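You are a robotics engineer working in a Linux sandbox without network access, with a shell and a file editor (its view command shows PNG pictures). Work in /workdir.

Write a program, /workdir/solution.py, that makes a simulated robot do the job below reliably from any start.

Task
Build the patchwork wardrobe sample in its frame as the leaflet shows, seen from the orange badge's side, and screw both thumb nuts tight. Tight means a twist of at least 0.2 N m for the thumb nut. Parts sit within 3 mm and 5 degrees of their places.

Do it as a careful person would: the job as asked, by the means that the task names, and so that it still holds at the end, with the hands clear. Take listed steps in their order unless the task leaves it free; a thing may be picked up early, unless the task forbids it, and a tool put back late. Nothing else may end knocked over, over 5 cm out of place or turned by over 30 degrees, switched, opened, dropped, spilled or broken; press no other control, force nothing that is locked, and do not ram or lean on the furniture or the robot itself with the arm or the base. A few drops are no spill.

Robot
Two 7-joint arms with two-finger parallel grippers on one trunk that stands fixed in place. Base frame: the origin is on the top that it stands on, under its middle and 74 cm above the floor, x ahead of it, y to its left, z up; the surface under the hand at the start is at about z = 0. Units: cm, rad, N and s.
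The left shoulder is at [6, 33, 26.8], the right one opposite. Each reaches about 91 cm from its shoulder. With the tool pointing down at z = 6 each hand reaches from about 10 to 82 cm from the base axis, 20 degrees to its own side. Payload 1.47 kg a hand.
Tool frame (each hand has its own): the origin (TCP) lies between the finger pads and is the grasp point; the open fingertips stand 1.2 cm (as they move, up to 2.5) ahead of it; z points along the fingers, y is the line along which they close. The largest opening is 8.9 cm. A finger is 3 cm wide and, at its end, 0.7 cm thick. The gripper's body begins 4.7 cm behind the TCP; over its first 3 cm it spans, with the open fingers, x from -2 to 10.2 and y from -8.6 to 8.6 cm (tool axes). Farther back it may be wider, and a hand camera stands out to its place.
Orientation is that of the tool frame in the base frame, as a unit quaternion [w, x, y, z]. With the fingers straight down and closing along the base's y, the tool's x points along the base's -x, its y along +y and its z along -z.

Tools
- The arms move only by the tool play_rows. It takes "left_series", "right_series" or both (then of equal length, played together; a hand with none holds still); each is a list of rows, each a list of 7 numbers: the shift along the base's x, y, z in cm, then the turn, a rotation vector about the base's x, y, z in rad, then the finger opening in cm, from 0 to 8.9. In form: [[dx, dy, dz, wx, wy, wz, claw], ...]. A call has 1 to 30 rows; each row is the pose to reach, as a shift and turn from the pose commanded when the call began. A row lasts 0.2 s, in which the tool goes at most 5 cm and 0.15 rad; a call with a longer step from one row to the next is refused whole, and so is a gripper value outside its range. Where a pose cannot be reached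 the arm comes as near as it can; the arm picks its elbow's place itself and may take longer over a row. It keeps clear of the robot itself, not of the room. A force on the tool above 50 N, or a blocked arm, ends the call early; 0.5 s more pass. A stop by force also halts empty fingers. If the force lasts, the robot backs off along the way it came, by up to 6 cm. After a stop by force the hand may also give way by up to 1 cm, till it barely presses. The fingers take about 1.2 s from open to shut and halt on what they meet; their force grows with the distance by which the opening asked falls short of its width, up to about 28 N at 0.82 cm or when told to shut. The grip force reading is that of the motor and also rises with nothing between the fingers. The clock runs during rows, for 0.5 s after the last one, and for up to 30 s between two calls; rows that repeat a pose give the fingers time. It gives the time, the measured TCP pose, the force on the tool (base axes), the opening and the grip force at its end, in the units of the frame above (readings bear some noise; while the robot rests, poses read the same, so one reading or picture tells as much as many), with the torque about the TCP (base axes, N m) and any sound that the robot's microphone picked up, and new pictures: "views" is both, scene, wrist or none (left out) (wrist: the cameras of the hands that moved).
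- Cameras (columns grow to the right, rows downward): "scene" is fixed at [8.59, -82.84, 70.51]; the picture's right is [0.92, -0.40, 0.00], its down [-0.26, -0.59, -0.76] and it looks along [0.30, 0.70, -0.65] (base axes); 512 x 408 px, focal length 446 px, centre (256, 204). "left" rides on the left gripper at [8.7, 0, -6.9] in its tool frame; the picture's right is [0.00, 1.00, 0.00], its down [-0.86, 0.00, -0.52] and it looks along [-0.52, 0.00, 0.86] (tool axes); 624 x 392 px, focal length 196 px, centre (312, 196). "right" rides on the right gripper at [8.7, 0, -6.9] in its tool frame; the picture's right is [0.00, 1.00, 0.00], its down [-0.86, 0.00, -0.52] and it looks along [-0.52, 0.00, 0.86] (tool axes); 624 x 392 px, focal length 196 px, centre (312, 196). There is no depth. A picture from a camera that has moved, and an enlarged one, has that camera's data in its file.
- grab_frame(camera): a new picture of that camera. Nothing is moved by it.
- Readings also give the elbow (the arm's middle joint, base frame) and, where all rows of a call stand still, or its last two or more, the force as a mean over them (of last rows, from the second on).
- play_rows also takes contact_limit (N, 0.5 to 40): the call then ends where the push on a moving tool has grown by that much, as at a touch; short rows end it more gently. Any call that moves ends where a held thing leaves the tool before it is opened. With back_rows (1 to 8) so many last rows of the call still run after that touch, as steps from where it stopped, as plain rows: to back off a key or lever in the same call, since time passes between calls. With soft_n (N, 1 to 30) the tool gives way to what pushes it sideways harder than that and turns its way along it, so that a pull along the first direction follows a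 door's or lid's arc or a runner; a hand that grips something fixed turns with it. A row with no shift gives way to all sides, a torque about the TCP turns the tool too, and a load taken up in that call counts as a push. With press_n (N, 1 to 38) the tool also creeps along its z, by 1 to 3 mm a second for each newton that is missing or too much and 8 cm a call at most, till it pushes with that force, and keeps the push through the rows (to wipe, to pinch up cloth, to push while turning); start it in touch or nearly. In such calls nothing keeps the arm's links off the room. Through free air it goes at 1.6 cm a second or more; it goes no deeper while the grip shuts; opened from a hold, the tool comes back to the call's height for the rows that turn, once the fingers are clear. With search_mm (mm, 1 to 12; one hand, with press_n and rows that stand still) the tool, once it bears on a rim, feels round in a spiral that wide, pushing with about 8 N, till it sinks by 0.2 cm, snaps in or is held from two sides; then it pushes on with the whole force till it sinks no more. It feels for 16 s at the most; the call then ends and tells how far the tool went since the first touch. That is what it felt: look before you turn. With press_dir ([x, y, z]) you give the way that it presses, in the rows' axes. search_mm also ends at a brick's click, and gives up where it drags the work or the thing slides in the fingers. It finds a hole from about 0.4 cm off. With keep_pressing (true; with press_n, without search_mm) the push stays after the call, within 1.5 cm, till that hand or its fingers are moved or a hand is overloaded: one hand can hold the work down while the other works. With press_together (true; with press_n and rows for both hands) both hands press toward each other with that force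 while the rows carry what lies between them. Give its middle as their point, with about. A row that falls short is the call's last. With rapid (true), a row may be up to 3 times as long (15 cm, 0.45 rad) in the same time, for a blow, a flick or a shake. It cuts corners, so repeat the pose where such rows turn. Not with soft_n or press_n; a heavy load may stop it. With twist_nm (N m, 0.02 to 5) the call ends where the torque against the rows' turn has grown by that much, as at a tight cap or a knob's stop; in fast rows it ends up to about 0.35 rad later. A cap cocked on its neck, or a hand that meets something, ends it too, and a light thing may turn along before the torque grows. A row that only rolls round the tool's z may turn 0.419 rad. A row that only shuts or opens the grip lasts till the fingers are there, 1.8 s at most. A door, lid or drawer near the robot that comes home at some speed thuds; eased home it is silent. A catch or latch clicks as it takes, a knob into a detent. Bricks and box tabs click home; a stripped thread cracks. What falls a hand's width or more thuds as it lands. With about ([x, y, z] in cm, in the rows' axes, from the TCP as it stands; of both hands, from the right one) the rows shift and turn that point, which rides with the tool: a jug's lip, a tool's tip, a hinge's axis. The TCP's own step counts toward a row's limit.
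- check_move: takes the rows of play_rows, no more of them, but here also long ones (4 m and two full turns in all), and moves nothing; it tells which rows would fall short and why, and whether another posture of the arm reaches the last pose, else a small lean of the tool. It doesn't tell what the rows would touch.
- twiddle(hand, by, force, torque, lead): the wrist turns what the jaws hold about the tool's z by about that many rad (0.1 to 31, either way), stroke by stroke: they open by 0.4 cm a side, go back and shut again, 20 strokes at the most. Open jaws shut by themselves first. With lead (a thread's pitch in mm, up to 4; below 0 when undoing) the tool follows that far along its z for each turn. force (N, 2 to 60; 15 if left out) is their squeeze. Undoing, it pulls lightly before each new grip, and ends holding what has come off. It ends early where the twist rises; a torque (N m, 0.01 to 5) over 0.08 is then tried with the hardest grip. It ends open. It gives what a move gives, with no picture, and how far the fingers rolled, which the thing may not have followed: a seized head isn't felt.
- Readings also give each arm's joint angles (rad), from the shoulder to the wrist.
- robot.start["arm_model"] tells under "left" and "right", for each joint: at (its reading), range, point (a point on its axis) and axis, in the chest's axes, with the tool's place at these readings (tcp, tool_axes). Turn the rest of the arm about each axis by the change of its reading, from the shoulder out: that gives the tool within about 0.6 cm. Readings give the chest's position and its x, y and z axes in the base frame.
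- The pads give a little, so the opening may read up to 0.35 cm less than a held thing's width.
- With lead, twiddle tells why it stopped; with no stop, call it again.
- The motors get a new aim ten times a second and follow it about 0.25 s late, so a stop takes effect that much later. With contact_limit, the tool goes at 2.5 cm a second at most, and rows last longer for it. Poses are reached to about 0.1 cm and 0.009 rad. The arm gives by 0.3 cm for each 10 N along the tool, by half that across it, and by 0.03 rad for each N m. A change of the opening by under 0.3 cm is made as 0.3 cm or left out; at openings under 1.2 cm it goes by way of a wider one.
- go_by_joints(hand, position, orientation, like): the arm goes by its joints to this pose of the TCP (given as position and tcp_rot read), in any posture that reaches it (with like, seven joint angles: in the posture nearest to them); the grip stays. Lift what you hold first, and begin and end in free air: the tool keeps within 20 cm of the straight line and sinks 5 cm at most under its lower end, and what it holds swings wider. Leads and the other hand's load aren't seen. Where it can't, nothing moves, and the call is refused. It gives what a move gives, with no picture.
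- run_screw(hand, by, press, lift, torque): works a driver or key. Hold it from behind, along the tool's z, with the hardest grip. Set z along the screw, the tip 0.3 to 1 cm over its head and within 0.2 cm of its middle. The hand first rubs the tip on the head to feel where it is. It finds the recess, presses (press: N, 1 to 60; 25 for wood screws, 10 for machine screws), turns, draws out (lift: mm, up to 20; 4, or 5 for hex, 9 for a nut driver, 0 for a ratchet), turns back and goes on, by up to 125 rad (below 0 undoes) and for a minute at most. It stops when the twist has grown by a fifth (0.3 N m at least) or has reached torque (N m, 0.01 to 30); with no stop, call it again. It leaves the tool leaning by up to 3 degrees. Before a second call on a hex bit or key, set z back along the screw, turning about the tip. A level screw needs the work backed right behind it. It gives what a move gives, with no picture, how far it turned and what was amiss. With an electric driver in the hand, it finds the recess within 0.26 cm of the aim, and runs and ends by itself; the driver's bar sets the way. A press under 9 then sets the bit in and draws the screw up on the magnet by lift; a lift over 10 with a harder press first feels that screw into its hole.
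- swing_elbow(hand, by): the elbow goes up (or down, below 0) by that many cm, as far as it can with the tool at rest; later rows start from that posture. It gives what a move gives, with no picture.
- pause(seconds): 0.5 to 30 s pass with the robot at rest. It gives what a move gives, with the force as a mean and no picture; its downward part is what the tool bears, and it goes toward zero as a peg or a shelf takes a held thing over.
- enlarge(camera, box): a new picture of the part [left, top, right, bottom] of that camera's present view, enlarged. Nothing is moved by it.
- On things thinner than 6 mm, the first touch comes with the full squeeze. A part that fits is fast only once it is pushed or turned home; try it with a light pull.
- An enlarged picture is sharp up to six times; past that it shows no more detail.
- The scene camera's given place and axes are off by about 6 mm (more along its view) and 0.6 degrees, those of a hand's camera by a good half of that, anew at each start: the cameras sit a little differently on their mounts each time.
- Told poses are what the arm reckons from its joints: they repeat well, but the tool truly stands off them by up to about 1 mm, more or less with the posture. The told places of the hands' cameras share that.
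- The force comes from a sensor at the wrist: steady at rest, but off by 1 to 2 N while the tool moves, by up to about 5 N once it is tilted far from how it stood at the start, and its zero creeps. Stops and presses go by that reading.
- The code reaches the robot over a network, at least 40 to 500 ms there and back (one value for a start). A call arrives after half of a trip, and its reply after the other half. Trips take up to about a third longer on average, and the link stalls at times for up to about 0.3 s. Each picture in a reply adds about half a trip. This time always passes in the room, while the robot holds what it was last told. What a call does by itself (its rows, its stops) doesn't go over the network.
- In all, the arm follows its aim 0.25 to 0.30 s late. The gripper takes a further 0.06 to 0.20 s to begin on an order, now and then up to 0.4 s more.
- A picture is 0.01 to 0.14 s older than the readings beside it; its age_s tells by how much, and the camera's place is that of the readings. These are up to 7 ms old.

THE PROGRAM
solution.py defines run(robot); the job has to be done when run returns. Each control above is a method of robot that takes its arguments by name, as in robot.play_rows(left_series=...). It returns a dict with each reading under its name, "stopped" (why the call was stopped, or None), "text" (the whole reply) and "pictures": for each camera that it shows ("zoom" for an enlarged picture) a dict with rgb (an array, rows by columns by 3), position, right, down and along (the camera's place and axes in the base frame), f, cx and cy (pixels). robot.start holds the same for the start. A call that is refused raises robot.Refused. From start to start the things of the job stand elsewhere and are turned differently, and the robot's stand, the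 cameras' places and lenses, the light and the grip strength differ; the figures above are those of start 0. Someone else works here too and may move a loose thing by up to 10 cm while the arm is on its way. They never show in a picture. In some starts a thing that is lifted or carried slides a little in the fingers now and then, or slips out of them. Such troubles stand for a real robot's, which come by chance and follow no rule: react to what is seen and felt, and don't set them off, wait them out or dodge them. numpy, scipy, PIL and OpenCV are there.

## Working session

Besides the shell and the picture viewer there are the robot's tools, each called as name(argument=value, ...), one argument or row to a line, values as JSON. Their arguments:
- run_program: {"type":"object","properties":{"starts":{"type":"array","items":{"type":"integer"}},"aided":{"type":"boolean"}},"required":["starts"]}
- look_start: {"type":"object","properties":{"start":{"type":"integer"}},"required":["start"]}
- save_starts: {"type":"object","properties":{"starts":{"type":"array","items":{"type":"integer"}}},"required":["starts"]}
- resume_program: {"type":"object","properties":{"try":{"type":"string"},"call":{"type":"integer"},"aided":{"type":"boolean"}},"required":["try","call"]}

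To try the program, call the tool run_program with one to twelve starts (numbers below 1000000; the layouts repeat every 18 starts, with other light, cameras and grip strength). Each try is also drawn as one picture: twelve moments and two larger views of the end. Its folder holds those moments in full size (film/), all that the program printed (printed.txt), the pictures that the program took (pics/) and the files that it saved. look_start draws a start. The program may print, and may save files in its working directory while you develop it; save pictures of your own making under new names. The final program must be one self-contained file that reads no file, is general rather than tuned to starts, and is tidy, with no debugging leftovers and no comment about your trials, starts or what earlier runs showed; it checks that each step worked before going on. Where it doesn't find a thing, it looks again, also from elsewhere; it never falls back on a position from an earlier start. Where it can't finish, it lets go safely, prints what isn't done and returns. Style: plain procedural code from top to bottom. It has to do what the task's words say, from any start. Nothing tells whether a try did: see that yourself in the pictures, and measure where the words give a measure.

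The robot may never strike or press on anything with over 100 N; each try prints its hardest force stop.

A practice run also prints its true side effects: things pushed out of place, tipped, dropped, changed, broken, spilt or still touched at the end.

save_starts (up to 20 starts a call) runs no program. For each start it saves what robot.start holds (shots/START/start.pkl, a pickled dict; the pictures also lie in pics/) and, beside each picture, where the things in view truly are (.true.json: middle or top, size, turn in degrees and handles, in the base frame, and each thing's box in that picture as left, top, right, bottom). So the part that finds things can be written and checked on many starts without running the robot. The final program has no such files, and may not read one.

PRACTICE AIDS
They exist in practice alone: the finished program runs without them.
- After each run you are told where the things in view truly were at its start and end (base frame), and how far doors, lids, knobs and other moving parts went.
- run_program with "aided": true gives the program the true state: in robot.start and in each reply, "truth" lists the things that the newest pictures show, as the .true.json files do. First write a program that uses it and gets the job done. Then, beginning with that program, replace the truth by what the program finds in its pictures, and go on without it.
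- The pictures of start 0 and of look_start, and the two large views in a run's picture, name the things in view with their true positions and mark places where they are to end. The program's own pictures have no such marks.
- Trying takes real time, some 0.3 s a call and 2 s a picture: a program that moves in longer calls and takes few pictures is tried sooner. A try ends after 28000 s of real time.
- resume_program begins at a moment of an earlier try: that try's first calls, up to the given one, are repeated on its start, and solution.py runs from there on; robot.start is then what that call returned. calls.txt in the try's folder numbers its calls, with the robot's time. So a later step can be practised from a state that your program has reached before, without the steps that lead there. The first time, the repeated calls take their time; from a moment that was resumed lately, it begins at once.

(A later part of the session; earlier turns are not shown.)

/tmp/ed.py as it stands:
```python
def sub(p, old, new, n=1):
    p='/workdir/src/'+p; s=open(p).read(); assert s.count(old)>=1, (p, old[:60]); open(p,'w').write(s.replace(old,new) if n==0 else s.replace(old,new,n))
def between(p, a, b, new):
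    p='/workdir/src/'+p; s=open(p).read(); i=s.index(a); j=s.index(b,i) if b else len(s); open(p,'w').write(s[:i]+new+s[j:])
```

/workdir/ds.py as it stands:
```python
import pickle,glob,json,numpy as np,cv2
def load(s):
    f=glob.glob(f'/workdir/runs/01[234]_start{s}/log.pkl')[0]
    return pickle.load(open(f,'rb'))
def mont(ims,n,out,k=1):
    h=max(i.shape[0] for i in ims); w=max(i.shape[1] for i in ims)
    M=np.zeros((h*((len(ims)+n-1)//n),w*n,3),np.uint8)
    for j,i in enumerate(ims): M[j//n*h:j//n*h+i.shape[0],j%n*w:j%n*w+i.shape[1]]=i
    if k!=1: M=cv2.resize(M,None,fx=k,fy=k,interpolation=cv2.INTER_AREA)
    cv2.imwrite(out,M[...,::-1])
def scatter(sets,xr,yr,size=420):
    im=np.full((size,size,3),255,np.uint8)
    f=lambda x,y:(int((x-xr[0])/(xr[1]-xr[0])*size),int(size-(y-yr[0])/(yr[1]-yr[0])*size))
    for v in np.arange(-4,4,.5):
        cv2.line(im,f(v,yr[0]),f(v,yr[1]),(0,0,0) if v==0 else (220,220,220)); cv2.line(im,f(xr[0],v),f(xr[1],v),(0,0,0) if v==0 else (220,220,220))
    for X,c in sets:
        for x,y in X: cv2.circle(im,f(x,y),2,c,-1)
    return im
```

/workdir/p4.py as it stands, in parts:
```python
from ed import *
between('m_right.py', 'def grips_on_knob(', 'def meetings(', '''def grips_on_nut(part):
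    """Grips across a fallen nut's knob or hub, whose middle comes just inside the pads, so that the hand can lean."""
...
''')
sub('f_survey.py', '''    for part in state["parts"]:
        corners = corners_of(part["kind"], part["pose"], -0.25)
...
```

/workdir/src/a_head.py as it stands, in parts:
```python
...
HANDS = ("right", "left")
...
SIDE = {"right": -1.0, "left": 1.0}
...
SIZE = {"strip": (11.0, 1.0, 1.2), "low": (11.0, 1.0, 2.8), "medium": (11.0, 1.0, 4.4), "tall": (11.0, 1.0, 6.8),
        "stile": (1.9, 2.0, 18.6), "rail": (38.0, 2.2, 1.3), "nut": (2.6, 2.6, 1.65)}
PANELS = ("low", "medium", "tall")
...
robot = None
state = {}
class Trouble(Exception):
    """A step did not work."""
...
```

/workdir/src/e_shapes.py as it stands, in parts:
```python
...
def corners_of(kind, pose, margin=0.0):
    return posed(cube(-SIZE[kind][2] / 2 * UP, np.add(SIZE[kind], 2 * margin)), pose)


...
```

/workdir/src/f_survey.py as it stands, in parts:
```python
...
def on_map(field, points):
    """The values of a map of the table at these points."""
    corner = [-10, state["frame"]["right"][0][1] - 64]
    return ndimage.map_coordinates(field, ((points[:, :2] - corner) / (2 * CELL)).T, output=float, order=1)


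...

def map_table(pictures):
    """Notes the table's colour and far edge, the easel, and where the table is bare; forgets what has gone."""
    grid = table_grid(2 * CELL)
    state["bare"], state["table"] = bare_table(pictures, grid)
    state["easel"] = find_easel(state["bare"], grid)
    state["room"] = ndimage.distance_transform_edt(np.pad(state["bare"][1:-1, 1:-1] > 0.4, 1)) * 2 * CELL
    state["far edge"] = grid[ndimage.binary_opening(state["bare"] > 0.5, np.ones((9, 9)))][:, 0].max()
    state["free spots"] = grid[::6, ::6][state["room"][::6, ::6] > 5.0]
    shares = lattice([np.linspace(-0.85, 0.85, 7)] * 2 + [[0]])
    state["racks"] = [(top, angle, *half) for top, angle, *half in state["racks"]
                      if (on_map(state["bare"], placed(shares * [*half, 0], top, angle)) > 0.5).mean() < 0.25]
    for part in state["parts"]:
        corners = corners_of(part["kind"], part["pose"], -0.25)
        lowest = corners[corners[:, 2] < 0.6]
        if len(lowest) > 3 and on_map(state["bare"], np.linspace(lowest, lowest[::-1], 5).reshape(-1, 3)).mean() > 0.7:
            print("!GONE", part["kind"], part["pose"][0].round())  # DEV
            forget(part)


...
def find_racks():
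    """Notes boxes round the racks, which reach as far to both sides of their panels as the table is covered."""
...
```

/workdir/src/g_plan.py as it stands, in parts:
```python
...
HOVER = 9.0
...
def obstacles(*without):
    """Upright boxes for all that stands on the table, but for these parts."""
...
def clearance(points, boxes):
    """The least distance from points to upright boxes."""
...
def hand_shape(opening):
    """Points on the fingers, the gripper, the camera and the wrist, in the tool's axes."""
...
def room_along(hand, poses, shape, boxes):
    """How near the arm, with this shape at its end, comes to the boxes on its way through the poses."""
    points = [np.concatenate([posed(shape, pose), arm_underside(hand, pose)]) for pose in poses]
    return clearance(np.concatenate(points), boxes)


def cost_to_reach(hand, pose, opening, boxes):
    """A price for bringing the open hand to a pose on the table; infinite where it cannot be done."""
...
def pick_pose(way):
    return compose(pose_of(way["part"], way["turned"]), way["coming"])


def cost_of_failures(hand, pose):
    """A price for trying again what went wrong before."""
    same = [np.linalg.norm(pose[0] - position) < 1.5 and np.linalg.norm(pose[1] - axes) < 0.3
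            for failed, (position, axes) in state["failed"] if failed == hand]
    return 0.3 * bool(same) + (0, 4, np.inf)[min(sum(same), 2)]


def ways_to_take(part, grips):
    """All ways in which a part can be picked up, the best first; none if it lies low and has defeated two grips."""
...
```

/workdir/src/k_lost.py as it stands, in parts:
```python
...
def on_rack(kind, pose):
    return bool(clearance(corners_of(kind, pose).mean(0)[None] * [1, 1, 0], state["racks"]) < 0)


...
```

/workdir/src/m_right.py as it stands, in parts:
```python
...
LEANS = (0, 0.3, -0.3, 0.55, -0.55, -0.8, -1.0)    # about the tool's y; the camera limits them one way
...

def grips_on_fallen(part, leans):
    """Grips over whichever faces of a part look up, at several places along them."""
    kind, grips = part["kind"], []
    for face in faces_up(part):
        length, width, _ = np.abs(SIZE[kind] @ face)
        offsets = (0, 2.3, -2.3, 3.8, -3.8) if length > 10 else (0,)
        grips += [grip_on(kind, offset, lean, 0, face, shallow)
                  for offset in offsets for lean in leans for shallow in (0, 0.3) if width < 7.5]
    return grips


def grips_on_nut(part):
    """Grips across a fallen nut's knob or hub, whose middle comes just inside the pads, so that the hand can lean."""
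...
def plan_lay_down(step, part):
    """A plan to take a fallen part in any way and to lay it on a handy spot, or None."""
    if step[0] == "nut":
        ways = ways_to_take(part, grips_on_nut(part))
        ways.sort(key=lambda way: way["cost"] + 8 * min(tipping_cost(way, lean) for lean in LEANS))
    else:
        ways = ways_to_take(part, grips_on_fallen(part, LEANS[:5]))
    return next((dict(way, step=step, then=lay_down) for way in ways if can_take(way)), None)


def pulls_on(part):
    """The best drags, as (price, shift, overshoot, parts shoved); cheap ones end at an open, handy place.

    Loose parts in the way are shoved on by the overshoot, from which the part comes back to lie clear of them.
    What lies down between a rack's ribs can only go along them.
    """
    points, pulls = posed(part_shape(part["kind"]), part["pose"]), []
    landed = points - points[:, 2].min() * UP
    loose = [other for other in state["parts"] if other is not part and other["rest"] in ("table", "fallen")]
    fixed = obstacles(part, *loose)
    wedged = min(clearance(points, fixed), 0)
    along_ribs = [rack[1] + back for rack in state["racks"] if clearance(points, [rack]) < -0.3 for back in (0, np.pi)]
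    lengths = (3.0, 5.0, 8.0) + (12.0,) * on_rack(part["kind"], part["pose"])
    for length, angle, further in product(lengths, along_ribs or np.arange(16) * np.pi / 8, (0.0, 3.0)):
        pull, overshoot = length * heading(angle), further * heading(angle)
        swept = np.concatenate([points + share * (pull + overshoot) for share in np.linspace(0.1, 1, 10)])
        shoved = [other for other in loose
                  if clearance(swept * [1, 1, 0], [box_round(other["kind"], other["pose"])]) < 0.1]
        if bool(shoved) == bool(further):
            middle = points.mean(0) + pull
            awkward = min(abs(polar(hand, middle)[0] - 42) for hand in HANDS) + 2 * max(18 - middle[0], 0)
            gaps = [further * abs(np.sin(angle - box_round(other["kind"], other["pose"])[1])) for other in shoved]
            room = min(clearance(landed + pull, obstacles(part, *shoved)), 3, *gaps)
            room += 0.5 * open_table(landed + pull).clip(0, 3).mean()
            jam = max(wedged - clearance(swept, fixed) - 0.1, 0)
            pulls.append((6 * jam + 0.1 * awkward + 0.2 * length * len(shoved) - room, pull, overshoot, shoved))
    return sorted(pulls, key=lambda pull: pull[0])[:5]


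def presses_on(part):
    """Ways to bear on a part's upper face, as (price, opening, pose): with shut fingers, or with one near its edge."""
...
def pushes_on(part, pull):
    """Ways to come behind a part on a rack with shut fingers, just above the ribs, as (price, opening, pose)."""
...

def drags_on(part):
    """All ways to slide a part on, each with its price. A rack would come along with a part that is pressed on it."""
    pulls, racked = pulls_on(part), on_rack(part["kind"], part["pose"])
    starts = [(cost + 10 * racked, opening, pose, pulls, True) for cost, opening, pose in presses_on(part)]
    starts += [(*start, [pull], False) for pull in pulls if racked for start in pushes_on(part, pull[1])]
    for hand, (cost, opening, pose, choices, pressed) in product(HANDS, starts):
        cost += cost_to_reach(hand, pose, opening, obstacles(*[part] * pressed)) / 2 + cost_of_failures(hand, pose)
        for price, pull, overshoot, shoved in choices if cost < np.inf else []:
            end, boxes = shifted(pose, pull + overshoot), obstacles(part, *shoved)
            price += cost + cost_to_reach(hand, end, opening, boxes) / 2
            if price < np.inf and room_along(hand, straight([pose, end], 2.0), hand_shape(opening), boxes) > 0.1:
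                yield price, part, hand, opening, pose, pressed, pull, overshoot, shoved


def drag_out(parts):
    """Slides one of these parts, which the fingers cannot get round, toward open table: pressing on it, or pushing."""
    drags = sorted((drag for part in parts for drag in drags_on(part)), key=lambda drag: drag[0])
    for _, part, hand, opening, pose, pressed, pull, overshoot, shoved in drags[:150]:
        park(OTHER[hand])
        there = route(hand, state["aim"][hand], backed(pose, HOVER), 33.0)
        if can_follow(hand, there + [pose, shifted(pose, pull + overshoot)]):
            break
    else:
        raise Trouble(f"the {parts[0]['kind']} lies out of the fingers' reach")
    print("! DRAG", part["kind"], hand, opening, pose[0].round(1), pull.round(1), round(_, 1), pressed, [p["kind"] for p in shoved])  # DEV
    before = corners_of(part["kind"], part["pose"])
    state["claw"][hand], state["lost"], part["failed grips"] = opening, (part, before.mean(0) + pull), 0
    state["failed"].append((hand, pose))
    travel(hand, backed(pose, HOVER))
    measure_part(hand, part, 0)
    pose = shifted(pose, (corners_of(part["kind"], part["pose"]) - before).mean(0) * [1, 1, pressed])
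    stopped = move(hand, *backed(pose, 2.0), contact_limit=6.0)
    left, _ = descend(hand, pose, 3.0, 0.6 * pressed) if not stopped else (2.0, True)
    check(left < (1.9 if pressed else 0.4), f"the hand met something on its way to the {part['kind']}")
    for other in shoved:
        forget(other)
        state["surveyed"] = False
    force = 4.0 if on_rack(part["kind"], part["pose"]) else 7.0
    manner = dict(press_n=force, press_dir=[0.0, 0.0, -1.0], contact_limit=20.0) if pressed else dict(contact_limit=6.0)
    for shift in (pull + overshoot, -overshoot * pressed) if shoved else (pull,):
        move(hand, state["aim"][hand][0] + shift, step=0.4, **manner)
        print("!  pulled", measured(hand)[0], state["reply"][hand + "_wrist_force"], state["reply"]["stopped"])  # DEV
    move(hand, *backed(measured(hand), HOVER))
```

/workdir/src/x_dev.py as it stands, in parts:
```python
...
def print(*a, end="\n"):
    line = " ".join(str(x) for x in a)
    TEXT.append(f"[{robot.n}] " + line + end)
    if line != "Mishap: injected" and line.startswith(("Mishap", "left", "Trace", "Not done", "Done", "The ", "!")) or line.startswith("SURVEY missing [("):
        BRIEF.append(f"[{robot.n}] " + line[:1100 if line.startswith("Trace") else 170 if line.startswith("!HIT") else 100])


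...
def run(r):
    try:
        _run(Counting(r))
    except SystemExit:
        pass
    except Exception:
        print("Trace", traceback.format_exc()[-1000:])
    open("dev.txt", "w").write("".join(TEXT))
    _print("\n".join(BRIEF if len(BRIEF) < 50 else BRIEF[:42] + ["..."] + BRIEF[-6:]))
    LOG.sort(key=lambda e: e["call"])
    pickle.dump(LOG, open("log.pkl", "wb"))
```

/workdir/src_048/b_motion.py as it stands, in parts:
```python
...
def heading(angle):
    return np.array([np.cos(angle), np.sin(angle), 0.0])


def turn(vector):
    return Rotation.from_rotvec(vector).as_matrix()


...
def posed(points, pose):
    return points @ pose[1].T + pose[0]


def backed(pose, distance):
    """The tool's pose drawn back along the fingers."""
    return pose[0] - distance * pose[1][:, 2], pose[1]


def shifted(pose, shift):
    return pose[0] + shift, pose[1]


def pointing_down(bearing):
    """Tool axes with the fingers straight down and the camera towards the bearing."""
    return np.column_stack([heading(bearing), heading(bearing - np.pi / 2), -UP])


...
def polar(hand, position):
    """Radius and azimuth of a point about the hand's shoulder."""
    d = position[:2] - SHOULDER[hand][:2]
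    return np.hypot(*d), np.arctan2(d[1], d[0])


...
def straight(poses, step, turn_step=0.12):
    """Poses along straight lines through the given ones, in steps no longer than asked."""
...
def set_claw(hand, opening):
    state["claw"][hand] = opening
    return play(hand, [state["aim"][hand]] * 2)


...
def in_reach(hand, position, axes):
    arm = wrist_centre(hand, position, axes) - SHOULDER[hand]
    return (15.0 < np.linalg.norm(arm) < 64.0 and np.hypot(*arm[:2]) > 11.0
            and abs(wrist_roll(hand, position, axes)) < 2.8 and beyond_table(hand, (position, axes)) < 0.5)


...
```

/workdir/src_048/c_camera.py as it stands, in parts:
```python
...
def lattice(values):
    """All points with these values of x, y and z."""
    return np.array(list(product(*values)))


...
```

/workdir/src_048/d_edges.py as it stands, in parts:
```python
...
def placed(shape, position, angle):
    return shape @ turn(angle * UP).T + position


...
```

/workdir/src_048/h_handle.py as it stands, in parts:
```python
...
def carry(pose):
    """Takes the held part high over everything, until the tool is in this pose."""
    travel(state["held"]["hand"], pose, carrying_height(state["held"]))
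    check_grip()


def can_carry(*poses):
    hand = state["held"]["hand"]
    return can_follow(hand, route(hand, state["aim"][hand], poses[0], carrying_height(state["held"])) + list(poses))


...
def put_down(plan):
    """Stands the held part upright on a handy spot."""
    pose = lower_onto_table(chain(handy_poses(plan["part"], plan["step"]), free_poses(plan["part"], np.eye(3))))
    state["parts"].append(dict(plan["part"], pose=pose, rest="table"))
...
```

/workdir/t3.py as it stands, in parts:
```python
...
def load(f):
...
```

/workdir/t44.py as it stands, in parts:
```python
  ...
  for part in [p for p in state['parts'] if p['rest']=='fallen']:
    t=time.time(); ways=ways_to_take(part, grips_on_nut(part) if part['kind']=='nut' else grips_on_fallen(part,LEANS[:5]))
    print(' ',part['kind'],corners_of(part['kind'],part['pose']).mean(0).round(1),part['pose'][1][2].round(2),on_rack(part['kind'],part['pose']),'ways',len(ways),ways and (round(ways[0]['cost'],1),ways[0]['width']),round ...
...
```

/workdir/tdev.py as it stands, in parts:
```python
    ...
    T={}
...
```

```bash
cd /workdir; kill -- -$(cat /tmp/bash_jobs.1000/b23e2c70f0c8/pid); cat > t45.py <<'EOF'
from tdev import *
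d=glob.glob(f'/workdir/runs/{sys.argv[1]}*')[0]; L=pickle.load(open(d+'/log.pkl','rb')); S=[e for e in L if e['tag']=='step']
e=[e for e in S if e['call']>=int(sys.argv[2])][0]; state.update(e['state']); print(state['frame'])
part=[p for p in state['parts'] if p['rest']=='fallen' and p['kind']==sys.argv[3]][0]; B=obstacles()
for price,pull,over,sh in pulls_on(part):
    print(round(price,1),pull.round(1),over.round(1))
    for c,op,pose in pushes_on(part,pull):
        near=min(B,key=lambda b:room_along('right',[pose],hand_shape(0),[b])); end=shifted(pose,pull+over)
        print('  ',round(c,1),pose[0].round(1),[round(float(cost_to_reach(h,pose,op,B)),1) for h in HANDS],[round(float(cost_to_reach(h,end,op,obstacles(part,*sh))),1) for h in HANDS],round(room_along('right',[pose],hand_shape(0),[near]),2),near[0].round(1))
    if len(sys.argv)<5: break
EOF
timeout 100 python3 t45.py 049_start193 1195 low; timeout 100 python3 t45.py 049_start200 825 medium
```

```text
{'left': (array([40.40609746, 23.93571286,  0.        ]), np.float64(-0.001102629846294025)), 'right': (array([40.55832766, 23.93651868,  0.        ]), np.float64(0.0011523190987436829))}
1.1 [-0.1 -5.   0. ] [-0. -0.  0.]
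   0.2 [39.2  4.2  4.1] [inf, inf] [inf, inf] -0.82 [40.6  6.1 23.7]
   0.7 [39.2  4.2  4.6] [inf, inf] [inf, inf] -0.82 [40.6  6.1 23.7]
   2.2 [39.2  4.6  4.1] [inf, inf] [inf, inf] -1.11 [40.6 23.9  4. ]
   2.7 [39.2  4.6  4.6] [inf, inf] [inf, inf] -0.93 [40.6  6.1 23.7]
   0.2 [39.2  4.2  4.1] [inf, inf] [inf, inf] -0.82 [40.6  6.1 23.7]
   0.7 [39.2  4.2  4.6] [inf, inf] [inf, inf] -0.82 [40.6  6.1 23.7]
   2.2 [39.2  4.6  4.1] [inf, inf] [inf, inf] -1.11 [40.6 23.9  4. ]
   2.7 [39.2  4.6  4.6] [inf, inf] [inf, inf] -0.93 [40.6  6.1 23.7]
{'left': (array([ 40.43452811, -26.08474854,   0.        ]), np.float64(-0.0007849040707797497)), 'right': (array([ 40.54581931, -25.91931712,   0.        ]), np.float64(-3.43075972534426e-05))}
1.5 [0.9 7.9 0. ] [0. 0. 0.]
   0.2 [ 35.1 -69.1   4.1] [inf, inf] [inf, inf] -1.9 [ 37.2 -69.5   3.5]
   0.7 [ 35.1 -69.1   4.6] [inf, inf] [inf, inf] -1.4 [ 37.2 -69.5   3.5]
   2.2 [ 35.  -69.5   4.1] [inf, inf] [inf, inf] -1.61 [ 37.2 -69.5   3.5]
   2.7 [ 35.  -69.5   4.6] [inf, inf] [inf, inf] -1.4 [ 37.2 -69.5   3.5]
   0.2 [ 35.1 -69.1   4.1] [inf, inf] [inf, inf] -1.9 [ 37.2 -69.5   3.5]
   0.7 [ 35.1 -69.1   4.6] [inf, inf] [inf, inf] -1.4 [ 37.2 -69.5   3.5]
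   2.2 [ 35.  -69.5   4.1] [inf, inf] [inf, inf] -1.61 [ 37.2 -69.5   3.5]
   2.7 [ 35.  -69.5   4.6] [inf, inf] [inf, inf] -1.4 [ 37.2 -69.5   3.5]
```

```bash
cd /workdir; cat > p5.py <<'EOF'
from ed import *
sub('m_right.py', 'def pulls_on(part):\n    """The best drags, as', 'def pulls_on(part, lengths):\n    """The drags of these lengths, as')
sub('m_right.py', '''    lengths = (3.0, 5.0, 8.0) + (12.0,) * on_rack(part["kind"], part["pose"])
''', '')
sub('m_right.py', '''    return sorted(pulls, key=lambda pull: pull[0])[:5]
''', '''    return sorted(pulls, key=lambda pull: pull[0])
''')
between('m_right.py', 'def drags_on(', 'def drag_out(', '''def drags_on(part):
    """All ways to slide a part on, with their prices. A rack comes along with a part that is pressed on it."""
    racked, with_part, without = on_rack(part["kind"], part["pose"]), obstacles(), obstacles(part)
    pulls = pulls_on(part, (4.0,) if racked else (3.0, 5.0, 8.0))[:5]
    starts = [(cost + 10 * racked, opening, pose, pulls, True) for cost, opening, pose in presses_on(part)]
    for pull in pulls_on(part, (6.0, 9.0, 13.0))[:20] if racked else []:
        starts += [(*start, [pull], False) for start in pushes_on(part, pull[1])]
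    for hand, (cost, opening, pose, choices, pressed) in product(HANDS, starts):
        cost += cost_to_reach(hand, pose, opening, without if pressed else with_part) / 2 + cost_of_failures(hand, pose)
        for price, pull, overshoot, shoved in choices if cost < np.inf else []:
            end, boxes = shifted(pose, pull + overshoot), obstacles(part, *shoved) if shoved else without
            price += cost + cost_to_reach(hand, end, opening, boxes) / 2
            if price < np.inf and room_along(hand, straight([pose, end], 3.0), hand_shape(opening), boxes) > 0.1:
                yield price, part, hand, opening, pose, pressed, pull, overshoot, shoved


''')
sub('m_right.py', '''        offsets = (0, 2.3, -2.3, 3.8, -3.8) if length > 10 else (0,)
''', '''        offsets = (0, 2.3, -2.3, 3.8, -3.8) + (5.2, -5.2, 6.2, -6.2) * by_ends if length > 10 else (0,)
''')
sub('m_right.py', 'def grips_on_fallen(part, leans):', 'def grips_on_fallen(part, leans, by_ends=False):')
sub('m_right.py', 'grips_on_fallen(part, LEANS[:5]))', 'grips_on_fallen(part, LEANS[:5], step[0] in PANELS))')
between('f_survey.py', '''    shares = lattice([np.linspace(-0.85''', '''    for part in state["parts"]:
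        corners = corners_of(part["kind"], part["pose"], -0.25)''', '''    state["racks"] = [moved for rack in state["racks"] for moved in follow_rack(*rack)]
''')
sub('f_survey.py', 'def map_table(pictures):', '''def follow_rack(top, angle, *half):
    """A list with the rack's box where the table is covered now, which takes its panels along; empty if it has gone."""
    inside = placed(lattice([np.linspace(0.7 - size, size - 0.7, 13) for size in half] + [[0]]), top, angle)
    shifts = lattice([np.linspace(-10, 10, 41)] * 2 + [[0]])
    bare = np.array([(on_map(state["bare"], inside + shift) > 0.5).mean() for shift in shifts])
    best = np.argmin(bare + 0.02 * np.linalg.norm(shifts, axis=1) + 0.03 * shifts.any(1))
    print("!RACK" if shifts[best].any() or bare[best] > 0.1 else "RACK", top.round(1), shifts[best], round(bare[best], 2), round(bare[len(bare) // 2], 2))  # DEV
    for part in state["parts"]:
        if part["rest"] == "rack" and clearance(part["pose"][0][None] * [1, 1, 0], [(top, angle, *half)]) < 0:
            part["pose"] = shifted(part["pose"], shifts[best])
    return [(top + shifts[best], angle, *half)] * int(bare[best] < 0.2)


def map_table(pictures):''')
EOF
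python3 p5.py; sed -i 's/grips_on_fallen(part,LEANS\[:5\])/grips_on_fallen(part,LEANS[:5],part["kind"] in PANELS)/' t44.py
cat > t46.py <<'EOF'
# follow_rack on all logged maps of a run (racks as first noted)
from tdev import *
for run in sys.argv[1:]:
    d=glob.glob(f'/workdir/runs/{run}*')[0]; L=pickle.load(open(d+'/log.pkl','rb')); S=[e for e in L if e['tag']=='step']
    state.update(S[0]['state']); 
    if 'racks' not in state or run<'049': state['racks']=[]; find_racks()
    R=list(state['racks']); last=None; out=[]
    import builtins; P=builtins.print
    for e in S:
        b=e['state']['bare']
        if last is not None and np.array_equal(b,last): continue
        last=b; state['bare']=b; state['parts']=[]; print=lambda *a: out.append(f"{a[2][:2].tolist() if a[2].any() else ''}{a[3]}/{a[4]}")
        out.append(f"[{e['call']}]"); R=[m for r in R for m in follow_rack(*r)]
    P(run,' '.join(out)[:900])
EOF
timeout 500 python3 t46.py 049_start193 049_start200 049_start202 049_start196 $(ls runs | grep ^047)
```

```text
RACK [38.3 -3.9  1.4] [0. 0. 0.] 0.0 0.0
RACK [34.8 53.9  1.4] [0. 0. 0.] 0.0 0.0
RACK [38.3 -3.9  1.4] [0. 0. 0.] 0.0 0.0
RACK [34.8 53.9  1.4] [0. 0. 0.] 0.0 0.0
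RACK [38.3 -3.9  1.4] [0. 0. 0.] 0.0 0.0
RACK [34.8 53.9  1.4] [0. 0. 0.] 0.0 0.0
RACK [38.3 -3.9  1.4] [0. 0. 0.] 0.0 0.0
RACK [34.8 53.9  1.4] [0. 0. 0.] 0.0 0.0
RACK [38.3 -3.9  1.4] [0. 0. 0.] 0.0 0.0
RACK [34.8 53.9  1.4] [0. 0. 0.] 0.0 0.0
RACK [38.3 -3.9  1.4] [0. 0. 0.] 0.0 0.0
RACK [34.8 53.9  1.4] [0. 0. 0.] 0.0 0.0
RACK [38.3 -3.9  1.4] [0. 0. 0.] 0.0 0.0
RACK [34.8 53.9  1.4] [0. 0. 0.] 0.0 0.0
RACK [38.3 -3.9  1.4] [0. 0. 0.] 0.0 0.0
RACK [34.8 53.9  1.4] [0. 0. 0.] 0.0 0.0
RACK [38.3 -3.9  1.4] [0. 0. 0.] 0.0 0.0
RACK [34.8 53.9  1.4] [0. 0. 0.] 0.0 0.0
!RACK [38.3 -3.9  1.4] [ 0.  -3.5  0. ] 0.0 0.37
RACK [34.8 53.9  1.4] [0. 0. 0.] 0.0 0.0
RACK [38.3 -7.4  1.4] [0. 0. 0.] 0.01 0.01
RACK [34.8 53.9  1.4] [0. 0. 0.] 0.0 0.0
!RACK [38.3 -7.4  1.4] [ 0.5 -0.5  0. ] 0.0 0.06
RACK [34.8 53.9  1.4] [0. 0. 0.] 0.0 0.0
!RACK [38.8 -7.9  1.4] [ 2.5 -9.   0. ] 0.1 0.83
RACK [34.8 53.9  1.4] [0. 0. 0.] 0.0 0.0
!RACK [ 41.3 -16.9   1.4] [0. 0. 0.] 0.11 0.11
RACK [34.8 53.9  1.4] [0. 0. 0.] 0.0 0.0
!RACK [ 41.3 -16.9   1.4] [0. 0. 0.] 0.13 0.13
RACK [34.8 53.9  1.4] [0. 0. 0.] 0.0 0.0
!RACK [ 41.3 -16.9   1.4] [ 3.  -0.5  0. ] 0.16 0.25
RACK [34.8 53.9  1.4] [0. 0. 0.] 0.0 0.0
!RACK [ 44.3 -17.4   1.4] [0. 0. 0.] 0.17 0.17
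RACK [34.8 53.9  1.4] [0. 0. 0.] 0.0 0.0
!RACK [ 44.3 -17.4   1.4] [0. 0. 0.] 0.17 0.17
RACK [34.8 53.9  1.4] [0. 0. 0.] 0.0 0.0
!RACK [ 44.3 -17.4   1.4] [ 1. -8.  0.] 0.11 0.79
RACK [34.8 53.9  1.4] [0. 0. 0.] 0.0 0.0
049_start193 [94] [333] [469] [609] [699] [813] [925] [1018] [1195] [1278] [1345] [1416] [1553] [1625] [1693] [1776] [1846] [1915] [1993]
RACK [ 32.8 -57.6   1.4] [0. 0. 0.] 0.0 0.0
RACK [35.   4.6  1.4] [0. 0. 0.] 0.0 0.0
RACK [ 32.8 -57.6   1.4] [0. 0. 0.] 0.0 0.0
RACK [35.   4.6  1.4] [0. 0. 0.] 0.0 0.0
RACK [ 32.8 -57.6   1.4] [0. 0. 0.] 0.0 0.0
RACK [35.   4.6  1.4] [0. 0. 0.] 0.0 0.0
RACK [ 32.8 -57.6   1.4] [0. 0. 0.] 0.0 0.0
RACK [35.   4.6  1.4] [0. 0. 0.] 0.0 0.0
RACK [ 32.8 -57.6   1.4] [0. 0. 0.] 0.0 0.0
RACK [35.   4.6  1.4] [0. 0. 0.] 0.0 0.0
RACK [ 32.8 -57.6   1.4] [0. 0. 0.] 0.0 0.0
RACK [35.   4.6  1.4] [0. 0. 0.] 0.0 0.0
!RACK [ 32.8 -57.6   1.4] [-1.  1.  0.] 0.01 0.16
RACK [35.   4.6  1.4] [0. 0. 0.] 0.0 0.0
!RACK [ 31.8 -56.6   1.4] [0.  4.5 0. ] 0.01 0.41
RACK [35.   4.6  1.4] [0. 0. 0.] 0.0 0.0
RACK [ 31.8 -52.1   1.4] [0. 0. 0.] 0.02 0.02
RACK [35.   4.6  1.4] [0. 0. 0.] 0.0 0.0
!RACK [ 31.8 -52.1   1.4] [-1.5  8.   0. ] 0.03 0.53
RACK [35.   4.6  1.4] [0. 0. 0.] 0.0 0.0
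RACK [ 30.3 -44.1   1.4] [0. 0. 0.] 0.08 0.08
RACK [35.   4.6  1.4] [0. 0. 0.] 0.0 0.0
RACK [ 30.3 -44.1   1.4] [0. 0. 0.] 0.06 0.06
RACK [35.   4.6  1.4] [0. 0. 0.] 0.0 0.0
RACK [ 30.3 -44.1   1.4] [0. 0. 0.] 0.08 0.08
RACK [35.   4.6  1.4] [0. 0. 0.] 0.0 0.0
RACK [ 30.3 -44.1   1.4] [0. 0. 0.] 0.07 0.07
RACK [35.   4.6  1.4] [0. 0. 0.] 0.0 0.0
RACK [ 30.3 -44.1   1.4] [0. 0. 0.] 0.07 0.07
RACK [35.   4.6  1.4] [0. 0. 0.] 0.0 0.0
RACK [ 30.3 -44.1   1.4] [0. 0. 0.] 0.09 0.09
RACK [35.   4.6  1.4] [0. 0. 0.] 0.0 0.0
!RACK [ 30.3 -44.1   1.4] [-1.  -0.5  0. ] 0.08 0.13
RACK [35.   4.6  1.4] [0. 0. 0.] 0.0 0.0
049_start200 [95] [316] [410] [527] [678] [772] [1015] [1118] [1361] [1464] [1628] [1697] [1860] [1926] [1996] [2132] [2271]
RACK [34.7 24.   1.4] [0. 0. 0.] 0.0 0.0
RACK [ 37.6 -33.8   1.4] [0. 0. 0.] 0.0 0.0
RACK [34.7 24.   1.4] [0. 0. 0.] 0.0 0.0
RACK [ 37.6 -33.8   1.4] [0. 0. 0.] 0.0 0.0
RACK [34.7 24.   1.4] [0. 0. 0.] 0.0 0.0
RACK [ 37.6 -33.8   1.4] [0. 0. 0.] 0.0 0.0
RACK [34.7 24.   1.4] [0. 0. 0.] 0.0 0.0
RACK [ 37.6 -33.8   1.4] [0. 0. 0.] 0.0 0.0
RACK [34.7 24.   1.4] [0. 0. 0.] 0.0 0.0
RACK [ 37.6 -33.8   1.4] [0. 0. 0.] 0.0 0.0
RACK [34.7 24.   1.4] [0. 0. 0.] 0.0 0.0
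RACK [ 37.6 -33.8   1.4] [0. 0. 0.] 0.0 0.0
RACK [34.7 24.   1.4] [0. 0. 0.] 0.0 0.0
RACK [ 37.6 -33.8   1.4] [0. 0. 0.] 0.0 0.0
RACK [34.7 24.   1.4] [0. 0. 0.] 0.0 0.0
!RACK [ 37.6 -33.8   1.4] [-0.5 -1.   0. ] 0.01 0.12
RACK [34.7 24.   1.4] [0. 0. 0.] 0.0 0.0
!RACK [ 37.1 -34.8   1.4] [-0.5  2.5  0. ] 0.0 0.26
RACK [34.7 24.   1.4] [0. 0. 0.] 0.0 0.0
!RACK [ 36.6 -32.3   1.4] [-0.5  1.   0. ] 0.0 0.12
RACK [34.7 24.   1.4] [0. 0. 0.] 0.0 0.0
RACK [ 36.1 -31.3   1.4] [0. 0. 0.] 0.0 0.0
RACK [34.7 24.   1.4] [0. 0. 0.] 0.0 0.0
RACK [ 36.1 -31.3   1.4] [0. 0. 0.] 0.0 0.0
RACK [34.7 24.   1.4] [0. 0. 0.] 0.0 0.0
RACK [ 36.1 -31.3   1.4] [0. 0. 0.] 0.0 0.0
RACK [34.7 24.   1.4] [0. 0. 0.] 0.0 0.0
RACK [ 36.1 -31.3   1.4] [0. 0. 0.] 0.02 0.02
RACK [34.7 24.   1.4] [0. 0. 0.] 0.0 0.0
RACK [ 36.1 -31.3   1.4] [0. 0. 0.] 0.02 0.02
RACK [34.7 24.   1.4] [0. 0. 0.] 0.0 0.0
!RACK [ 36.1 -31.3   1.4] [-0.5  0.5  0. ] 0.0 0.05
RACK [34.7 24.   1.4] [0. 0. 0.] 0.0 0.0
RACK [ 35.6 -30.8   1.4] [0. 0. 0.] 0.0 0.0
RACK [34.7 24.   1.4] [0. 0. 0.] 0.0 0.0
RACK [ 35.6 -30.8   1.4] [0. 0. 0.] 0.0 0.0
RACK [34.7 24.   1.4] [0. 0. 0.] 0.0 0.0
RACK [ 35.6 -30.8   1.4] [0. 0. 0.] 0.0 0.0
RACK [34.7 24.   1.4] [0. 0. 0.] 0.0 0.0
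RACK [ 35.6 -30.8   1.4] [0. 0. 0.] 0.0 0.0
RACK [34.7 24.   1.4] [0. 0. 0.] 0.0 0.0
RACK [ 35.6 -30.8   1.4] [0. 0. 0.] 0.0 0.0
RACK [34.7 24.   1.4] [0. 0. 0.] 0.0 0.0
RACK [ 35.6 -30.8   1.4] [0. 0. 0.] 0.0 0.0
RACK [34.7 24.   1.4] [0. 0. 0.] 0.0 0.0
RACK [ 35.6 -30.8   1.4] [0. 0. 0.] 0.0 0.0
RACK [34.7 24.   1.4] [0. 0. 0.] 0.0 0.0
RACK [ 35.6 -30.8   1.4] [0. 0. 0.] 0.0 0.0
RACK [34.7 24.   1.4] [0. 0. 0.] 0.0 0.0
RACK [ 35.6 -30.8   1.4] [0. 0. 0.] 0.0 0.0
RACK [34.7 24.   1.4] [0. 0. 0.] 0.0 0.0
RACK [ 35.6 -30.8   1.4] [0. 0. 0.] 0.0 0.0
RACK [34.7 24.   1.4] [0. 0. 0.] 0.0 0.0
RACK [ 35.6 -30.8   1.4] [0. 0. 0.] 0.0 0.0
RACK [34.7 24.   1.4] [0. 0. 0.] 0.0 0.0
RACK [ 35.6 -30.8   1.4] [0. 0. 0.] 0.0 0.0
RACK [34.7 24.   1.4] [0. 0. 0.] 0.0 0.0
RACK [ 35.6 -30.8   1.4] [0. 0. 0.] 0.0 0.0
RACK [34.7 24.   1.4] [0. 0. 0.] 0.0 0.0
RACK [ 35.6 -30.8   1.4] [0. 0. 0.] 0.0 0.0
RACK [34.7 24.   1.4] [0. 0. 0.] 0.0 0.0
RACK [ 35.6 -30.8   1.4] [0. 0. 0.] 0.0 0.0
RACK [34.7 24.   1.4] [0. 0. 0.] 0.0 0.0
RACK [ 35.6 -30.8   1.4] [0. 0. 0.] 0.0 0.0
RACK [34.7 24.   1.4] [0. 0. 0.] 0.0 0.0
RACK [ 35.6 -30.8   1.4] [0. 0. 0.] 0.0 0.0
RACK [34.7 24.   1.4] [0. 0. 0.] 0.0 0.0
RACK [ 35.6 -30.8   1.4] [0. 0. 0.] 0.0 0.0
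RACK [34.7 24.   1.4] [0. 0. 0.] 0.0 0.0
RACK [ 35.6 -30.8   1.4] [0. 0. 0.] 0.0 0.0
049_start202 [97] [324] [409] [501] [626] [833] [895] [1036] [1126] [1207] [1328] [1453] [1714] [1831] [1931] [2019] [2108] [2209] [2315] [2424] [2530] [2763] [2957] [3056] [3168] [3272] [3372] [3476] [3576] [3681] [3782] [3886] [3987] [4091] [4192]
RACK [ 33.7 -59.2   1.4] [0. 0. 0.] 0.0 0.0
RACK [33.8  3.3  1.4] [0. 0. 0.] 0.0 0.0
RACK [ 33.7 -59.2   1.4] [0. 0. 0.] 0.0 0.0
RACK [33.8  3.3  1.4] [0. 0. 0.] 0.0 0.0
RACK [ 33.7 -59.2   1.4] [0. 0. 0.] 0.0 0.0
RACK [33.8  3.3  1.4] [0. 0. 0.] 0.0 0.0
RACK [ 33.7 -59.2   1.4] [0. 0. 0.] 0.0 0.0
RACK [33.8  3.3  1.4] [0. 0. 0.] 0.0 0.0
RACK [ 33.7 -59.2   1.4] [0. 0. 0.] 0.0 0.0
RACK [33.8  3.3  1.4] [0. 0. 0.] 0.0 0.0
RACK [ 33.7 -59.2   1.4] [0. 0. 0.] 0.0 0.0
RACK [33.8  3.3  1.4] [0. 0. 0.] 0.0 0.0
RACK [ 33.7 -59.2   1.4] [0. 0. 0.] 0.0 0.0
RACK [33.8  3.3  1.4] [0. 0. 0.] 0.0 0.0
RACK [ 33.7 -59.2   1.4] [0. 0. 0.] 0.0 0.0
RACK [33.8  3.3  1.4] [0. 0. 0.] 0.0 0.0
RACK [ 33.7 -59.2   1.4] [0. 0. 0.] 0.0 0.0
RACK [33.8  3.3  1.4] [0. 0. 0.] 0.0 0.0
RACK [ 33.7 -59.2   1.4] [0. 0. 0.] 0.0 0.0
RACK [33.8  3.3  1.4] [0. 0. 0.] 0.0 0.0
RACK [ 33.7 -59.2   1.4] [0. 0. 0.] 0.0 0.0
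RACK [33.8  3.3  1.4] [0. 0. 0.] 0.0 0.0
RACK [ 33.7 -59.2   1.4] [0. 0. 0.] 0.0 0.0
RACK [33.8  3.3  1.4] [0. 0. 0.] 0.0 0.0
RACK [ 33.7 -59.2   1.4] [0. 0. 0.] 0.0 0.0
RACK [33.8  3.3  1.4] [0. 0. 0.] 0.0 0.0
RACK [ 33.7 -59.2   1.4] [0. 0. 0.] 0.0 0.0
!RACK [33.8  3.3  1.4] [ 0. -4.  0.] 0.0 0.34
RACK [ 33.7 -59.2   1.4] [0. 0. 0.] 0.0 0.0
RACK [33.8 -0.7  1.4] [0. 0. 0.] 0.0 0.0
RACK [ 33.7 -59.2   1.4] [0. 0. 0.] 0.0 0.0
RACK [33.8 -0.7  1.4] [0. 0. 0.] 0.0 0.0
RACK [ 33.7 -59.2   1.4] [0. 0. 0.] 0.0 0.0
!RACK [33.8 -0.7  1.4] [-1.5 -5.   0. ] 0.15 0.47
RACK [ 33.7 -59.2   1.4] [0. 0. 0.] 0.0 0.0
!RACK [32.2 -5.7  1.4] [0. 0. 0.] 0.16 0.16
RACK [ 33.7 -59.2   1.4] [0. 0. 0.] 0.0 0.0
!RACK [32.2 -5.7  1.4] [0. 0. 0.] 0.17 0.17
RACK [ 33.7 -59.2   1.4] [0. 0. 0.] 0.0 0.0
!RACK [32.2 -5.7  1.4] [ 0.5 -4.5  0. ] 0.08 0.41
RACK [ 33.7 -59.2   1.4] [0. 0. 0.] 0.0 0.0
RACK [ 32.8 -10.2   1.4] [0. 0. 0.] 0.08 0.08
RACK [ 33.7 -59.2   1.4] [0. 0. 0.] 0.0 0.0
RACK [ 32.8 -10.2   1.4] [0. 0. 0.] 0.06 0.06
049_start196 [95] [311] [460] [550] [642] [780] [930] [1078] [1236] [1319] [1431] [1511] [1620] [1700] [1767] [1837] [1939] [2010] [2078] [2162] [2238] [2326]
RACK [24.2 27.6  1.4] [0. 0. 0.] 0.0 0.0
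RACK [ 23.3 -34.1   1.4] [0. 0. 0.] 0.0 0.0
RACK [24.2 27.6  1.4] [0. 0. 0.] 0.0 0.0
RACK [ 23.3 -34.1   1.4] [0. 0. 0.] 0.0 0.0
RACK [24.2 27.6  1.4] [0. 0. 0.] 0.0 0.0
RACK [ 23.3 -34.1   1.4] [0. 0. 0.] 0.0 0.0
047_start181 [96] [536] [846]
RACK [ 21.4 -29.5   1.4] [0. 0. 0.] 0.0 0.0
RACK [29.2 27.6  1.4] [0. 0. 0.] 0.0 0.0
047_start315 [96]
RACK [ 32.6 -57.7   1.4] [0. 0. 0.] 0.0 0.0
RACK [35.   4.5  1.4] [0. 0. 0.] 0.0 0.0
RACK [ 32.6 -57.7   1.4] [0. 0. 0.] 0.0 0.0
RACK [35.   4.5  1.4] [0. 0. 0.] 0.0 0.0
047_start344 [95] [402]
RACK [ 32.6 -26.2   1.4] [0. 0. 0.] 0.0 0.0
RACK [33.7 32.5  1.4] [0. 0. 0.] 0.0 0.0
RACK [ 32.6 -26.2   1.4] [0. 0. 0.] 0.0 0.0
RACK [33.7 32.5  1.4] [0. 0. 0.] 0.0 0.0
RACK [ 32.6 -26.2   1.4] [0. 0. 0.] 0.0 0.0
RACK [33.7 32.5  1.4] [0. 0. 0.] 0.0 0.0
RACK [ 32.6 -26.2   1.4] [0. 0. 0.] 0.0 0.0
RACK [33.7 32.5  1.4] [0. 0. 0.] 0.0 0.0
047_start360 [95] [537] [646] [857]
RACK [ 37.3 -33.8   1.4] [0. 0. 0.] 0.0 0.0
RACK [34.7 24.1  1.4] [0. 0. 0.] 0.0 0.0
RACK [ 37.3 -33.8   1.4] [0. 0. 0.] 0.0 0.0
RACK [34.7 24.1  1.4] [0. 0. 0.] 0.0 0.0
047_start364 [95] [737]
RACK [ 28.6 -35.    1.4] [0. 0. 0.] 0.0 0.0
RACK [38.5 23.   1.4] [0. 0. 0.] 0.0 0.0
RACK [ 28.6 -35.    1.4] [0. 0. 0.] 0.0 0.0
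RACK [38.5 23.   1.4] [0. 0. 0.] 0.0 0.0
RACK [ 28.6 -35.    1.4] [0. 0. 0.] 0.0 0.0
RACK [38.5 23.   1.4] [0. 0. 0.] 0.0 0.0
RACK [ 28.6 -35.    1.4] [0. 0. 0.] 0.0 0.0
RACK [38.5 23.   1.4] [0. 0. 0.] 0.0 0.0
RACK [ 28.6 -35.    1.4] [0. 0. 0.] 0.0 0.0
RACK [38.5 23.   1.4] [0. 0. 0.] 0.0 0.0
047_start366 [98] [583] [716] [946] [1022]
RACK [41.2 38.8  1.4] [0. 0. 0.] 0.0 0.0
RACK [ 33.6 -27.7   1.4] [0. 0. 0.] 0.0 0.0
RACK [41.2 38.8  1.4] [0. 0. 0.] 0.0 0.0
RACK [ 33.6 -27.7   1.4] [0. 0. 0.] 0.0 0.0
047_start368 [95] [363]
RACK [34.2 29.5  1.4] [0. 0. 0.] 0.0 0.0
RACK [ 33.1 -35.2   1.4] [0. 0. 0.] 0.0 0.0
RACK [34.2 29.5  1.4] [0. 0. 0.] 0.0 0.0
RACK [ 33.1 -35.2   1.4] [0. 0. 0.] 0.0 0.0
RACK [34.2 29.5  1.4] [0. 0. 0.] 0.0 0.0
RACK [ 33.1 -35.2   1.4] [0. 0. 0.] 0.0 0.0
047_start370 [97] [392] [729]
RACK [ 30.6 -34.5   1.4] [0. 0. 0.] 0.0 0.0
RACK [38.5 25.6  1.4] [0. 0. 0.] 0.0 0.0
RACK [ 30.6 -34.5   1.4] [0. 0. 0.] 0.0 0.0
RACK [38.5 25.6  1.4] [0. 0. 0.] 0.0 0.0
047_start371 [98] [366]
RACK [38.3 -3.8  1.4] [0. 0. 0.] 0.0 0.0
RACK [35.  54.   1.4] [0. 0. 0.] 0.0 0.0
RACK [38.3 -3.8  1.4] [0. 0. 0.] 0.0 0.0
RACK [35.  54.   1.4] [0. 0. 0.] 0.0 0.0
RACK [38.3 -3.8  1.4] [0. 0. 0.] 0.0 0.0
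RACK [35.  54.   1.4] [0. 0. 0.] 0.0 0.0
RACK [38.3 -3.8  1.4] [0. 0. 0.] 0.0 0.0
RACK [35.  54.   1.4] [0. 0. 0.] 0.0 0.0
RACK [38.3 -3.8  1.4] [0. 0. 0.] 0.0 0.0
RACK [35.  54.   1.4] [0. 0. 0.] 0.0 0.0
RACK [38.3 -3.8  1.4] [0. 0. 0.] 0.0 0.0
RACK [35.  54.   1.4] [0. 0. 0.] 0.0 0.0
047_start373 [94] [333] [731] [997] [1112] [1208]
RACK [ 32.6 -13.9   1.4] [0. 0. 0.] 0.0 0.0
RACK [35.2 44.7  1.4] [0. 0. 0.] 0.0 0.0
RACK [ 32.6 -13.9   1.4] [0. 0. 0.] 0.0 0.0
RACK [35.2 44.7  1.4] [0. 0. 0.] 0.0 0.0
RACK [ 32.6 -13.9   1.4] [0. 0. 0.] 0.0 0.0
RACK [35.2 44.7  1.4] [0. 0. 0.] 0.0 0.0
RACK [ 32.6 -13.9   1.4] [0. 0. 0.] 0.0 0.0
RACK [35.2 44.7  1.4] [0. 0. 0.] 0.0 0.0
RACK [ 32.6 -13.9   1.4] [0. 0. 0.] 0.0 0.0
RACK [35.2 44.7  1.4] [0. 0. 0.] 0.0 0.0
RACK [ 32.6 -13.9   1.4] [0. 0. 0.] 0.0 0.0
RACK [35.2 44.7  1.4] [0. 0. 0.] 0.0 0.0
047_start375 [93] [368] [441] [625] [776] [1284]
RACK [ 33.4 -18.9   1.4] [0. 0. 0.] 0.0 0.0
RACK [28.7 40.   1.4] [0. 0. 0.] 0.0 0.0
047_start377 [96]
```

```bash
cd /workdir
sed -i 's/    print("!RACK" if shifts\[best\].any() or bare\[best\] > 0.1 else "RACK", top/    if shifts[best].any(): print("!RACK", top/' src/f_survey.py
cat > src/z_rack.py <<'EOF'


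# ---- DEV drill: drops onto the racks
RNG, _set_in, COUNT = None, set_in, Counter()
ALL = [s for steps in LEAFLET for s in steps]
LEAFLET = [[("nut", "black", 1)], [("low", "brown", 0)], [("medium", "white", 0)], [("low", "dark", 0)]]
DRILL_DROPS = {"nut": 4, "low": 2, "medium": 2}


def steps_left():
    return list(ALL)


def set_in(plan):
    global RNG
    RNG = RNG or np.random.default_rng(int(robot.start["pictures"]["scene"]["rgb"].sum()))
    kind, hand, key = plan["step"][0], plan["hand"], plan["step"][:2]
    if robot.n > 2600:
        raise SystemExit
    if COUNT[key] >= DRILL_DROPS[kind]:
        put_down(plan); LEAFLET.pop(0); state.update(tries=0, failed=[], trying=None)
        if not LEAFLET:
            print("left: drill done"); raise SystemExit
        return
    if kind == "nut":    # the other nut only stands in the way
        for other in parts_for(plan["step"]):
            other["spare"] = True
    racks = sorted(state["racks"], key=lambda r: RNG.random())
    for rack in racks * 8:
        p = placed(RNG.uniform(-1, 1, 3) * [2.5, rack[3] - 2, 0], rack[0], rack[1])
        lean, bearing = 0, rack[1] + RNG.uniform(-0.25, 0.25) + np.pi * RNG.integers(2)
        p[2] = SIZE[kind][2] + 2 + RNG.uniform(8, 16)
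        if kind == "nut":
            lean, bearing = -RNG.uniform(0.3, 1.0), polar(hand, p)[1] + RNG.uniform(-1, 1)
            if COUNT[key] % 2 == 0:
                p[:2] = state["free spots"][np.argmin(np.linalg.norm(state["free spots"] - [25, 10 * SIDE[hand], 0], axis=1))][:2]; p[2] = 9
        elif any(abs((q["pose"][0] - p) @ heading(rack[1] + np.pi / 2)) < 2.0 and np.linalg.norm((q["pose"][0] - p)[:2]) < 8 for q in state["parts"]):
            continue
        pose = p, pointing_down(bearing) @ turn([0, lean, 0] if kind == "nut" else [RNG.uniform(-0.3, 0.3), 0, 0])
        if in_reach(hand, *pose) and room_along(hand, [pose], hand_shape(3), obstacles()) > 2 and can_carry(pose):
            carry(pose); set_claw(hand, plan["opening"]); COUNT[key] += 1
            state.update(tries=0, failed=[], trying=None); print("!INJECT", key, p.round())
            raise Trouble("injected")
    COUNT[key] = 9; put_down(plan)


def parts_for(step):
    return [part for part in state["parts"] if (part["kind"], part["colour"]) == step[:2] and not part.get("spare")]
EOF
sed -i 's/len(BRIEF) < 50 else BRIEF\[:42\]/len(BRIEF) < 60 else BRIEF[:52]/' src/x_dev.py
cat src/x_dev.py src/z_rack.py > /tmp/dev.py; ./build.sh /tmp/dev.py; timeout 250 python3 t44.py 049_start196 1431 | cut -c1-200
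```

```text
(no output)
```

```bash
cd /workdir; cat > /tmp/prof.py <<'EOF'
import sys; sys.path.insert(0,'/workdir')
from tdev import *
d=glob.glob('/workdir/runs/049_start196*')[0]; L=pickle.load(open(d+'/log.pkl','rb')); S=[e for e in L if e['tag']=='step']
e=[e for e in S if e['call']>=1431][0]; state.update(e['state'])
for part in [p for p in state['parts'] if p['rest']=='fallen']:
    G=grips_on_nut(part) if part['kind']=='nut' else []
    if not G: continue
    t=time.time(); part['failed grips']=0; W=ways_to_take(part,G); print(corners_of('nut',part['pose']).mean(0).round(1),len(G),len(W),W and (round(W[0]['cost'],1),W[0]['width']),round(time.time()-t),flush=True)
EOF
timeout 200 python3 /tmp/prof.py
```

```text
[ 25.7 -45.7   1.3] 150 0 [] 1
[30.8  1.7  2. ] 230 0 [] 5
```

```bash
cd /workdir; cat >> /tmp/prof.py <<'EOF'
    B=obstacles(part); C=Counter(); best=[]
    for hand,turned,g in product(HANDS,np.arange(0,6.2,np.pi/4),G):
        pose=pick_pose(dict(g,part=part,turned=turned)); sh=hand_shape(4.0)
        if pose[1][2,2]>-0.5: C['steep']+=1
        elif not (in_reach(hand,*pose) and in_reach(hand,*backed(pose,HOVER))): C['reach']+=1
        elif posed(sh,pose)[:,2].min()<=0.05: C['table']+=1
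        else:
            r=[room_along(hand,[pose],sh,[b]) for b in B]; k=int(np.argmin(r)); C[str(B[k][0].round(1))]+=1; best.append((round(r[k],2),g['width'],pose[1][:,2].round(2).tolist(),round(posed(sh,pose)[:,2].min(),2)))
    print(C,sorted(best)[-2:], part['pose'][1][:,2].round(2))
EOF
timeout 400 python3 /tmp/prof.py
```

```text
[ 25.7 -45.7   1.3] 150 0 [] 1
Counter({'steep': 1500, 'reach': 560, 'table': 289, '[ 21.8 -42.5   1.2]': 48, '[ 40.4 -43.9  23.7]': 3}) [(np.float64(0.01), 2.6, [0.0, -0.0, -1.0], np.float64(1.21)), (np.float64(0.01), 2.6, [0.0, -0.0, -1.0], np.float64(1.21))] [-0.98  0.22 -0.  ]
[30.8  1.7  2. ] 230 0 [] 5
Counter({'steep': 2040, 'table': 708, '[33.8  3.3  1.4]': 662, 'reach': 259, '[ 0.  0. 60.]': 11}) [(np.float64(0.11), 1.6, [-0.54, 0.02, -0.84], np.float64(1.51)), (np.float64(0.11), 1.6, [-0.54, 0.02, -0.84], np.float64(1.51))] [-0.54  0.02 -0.84]
```

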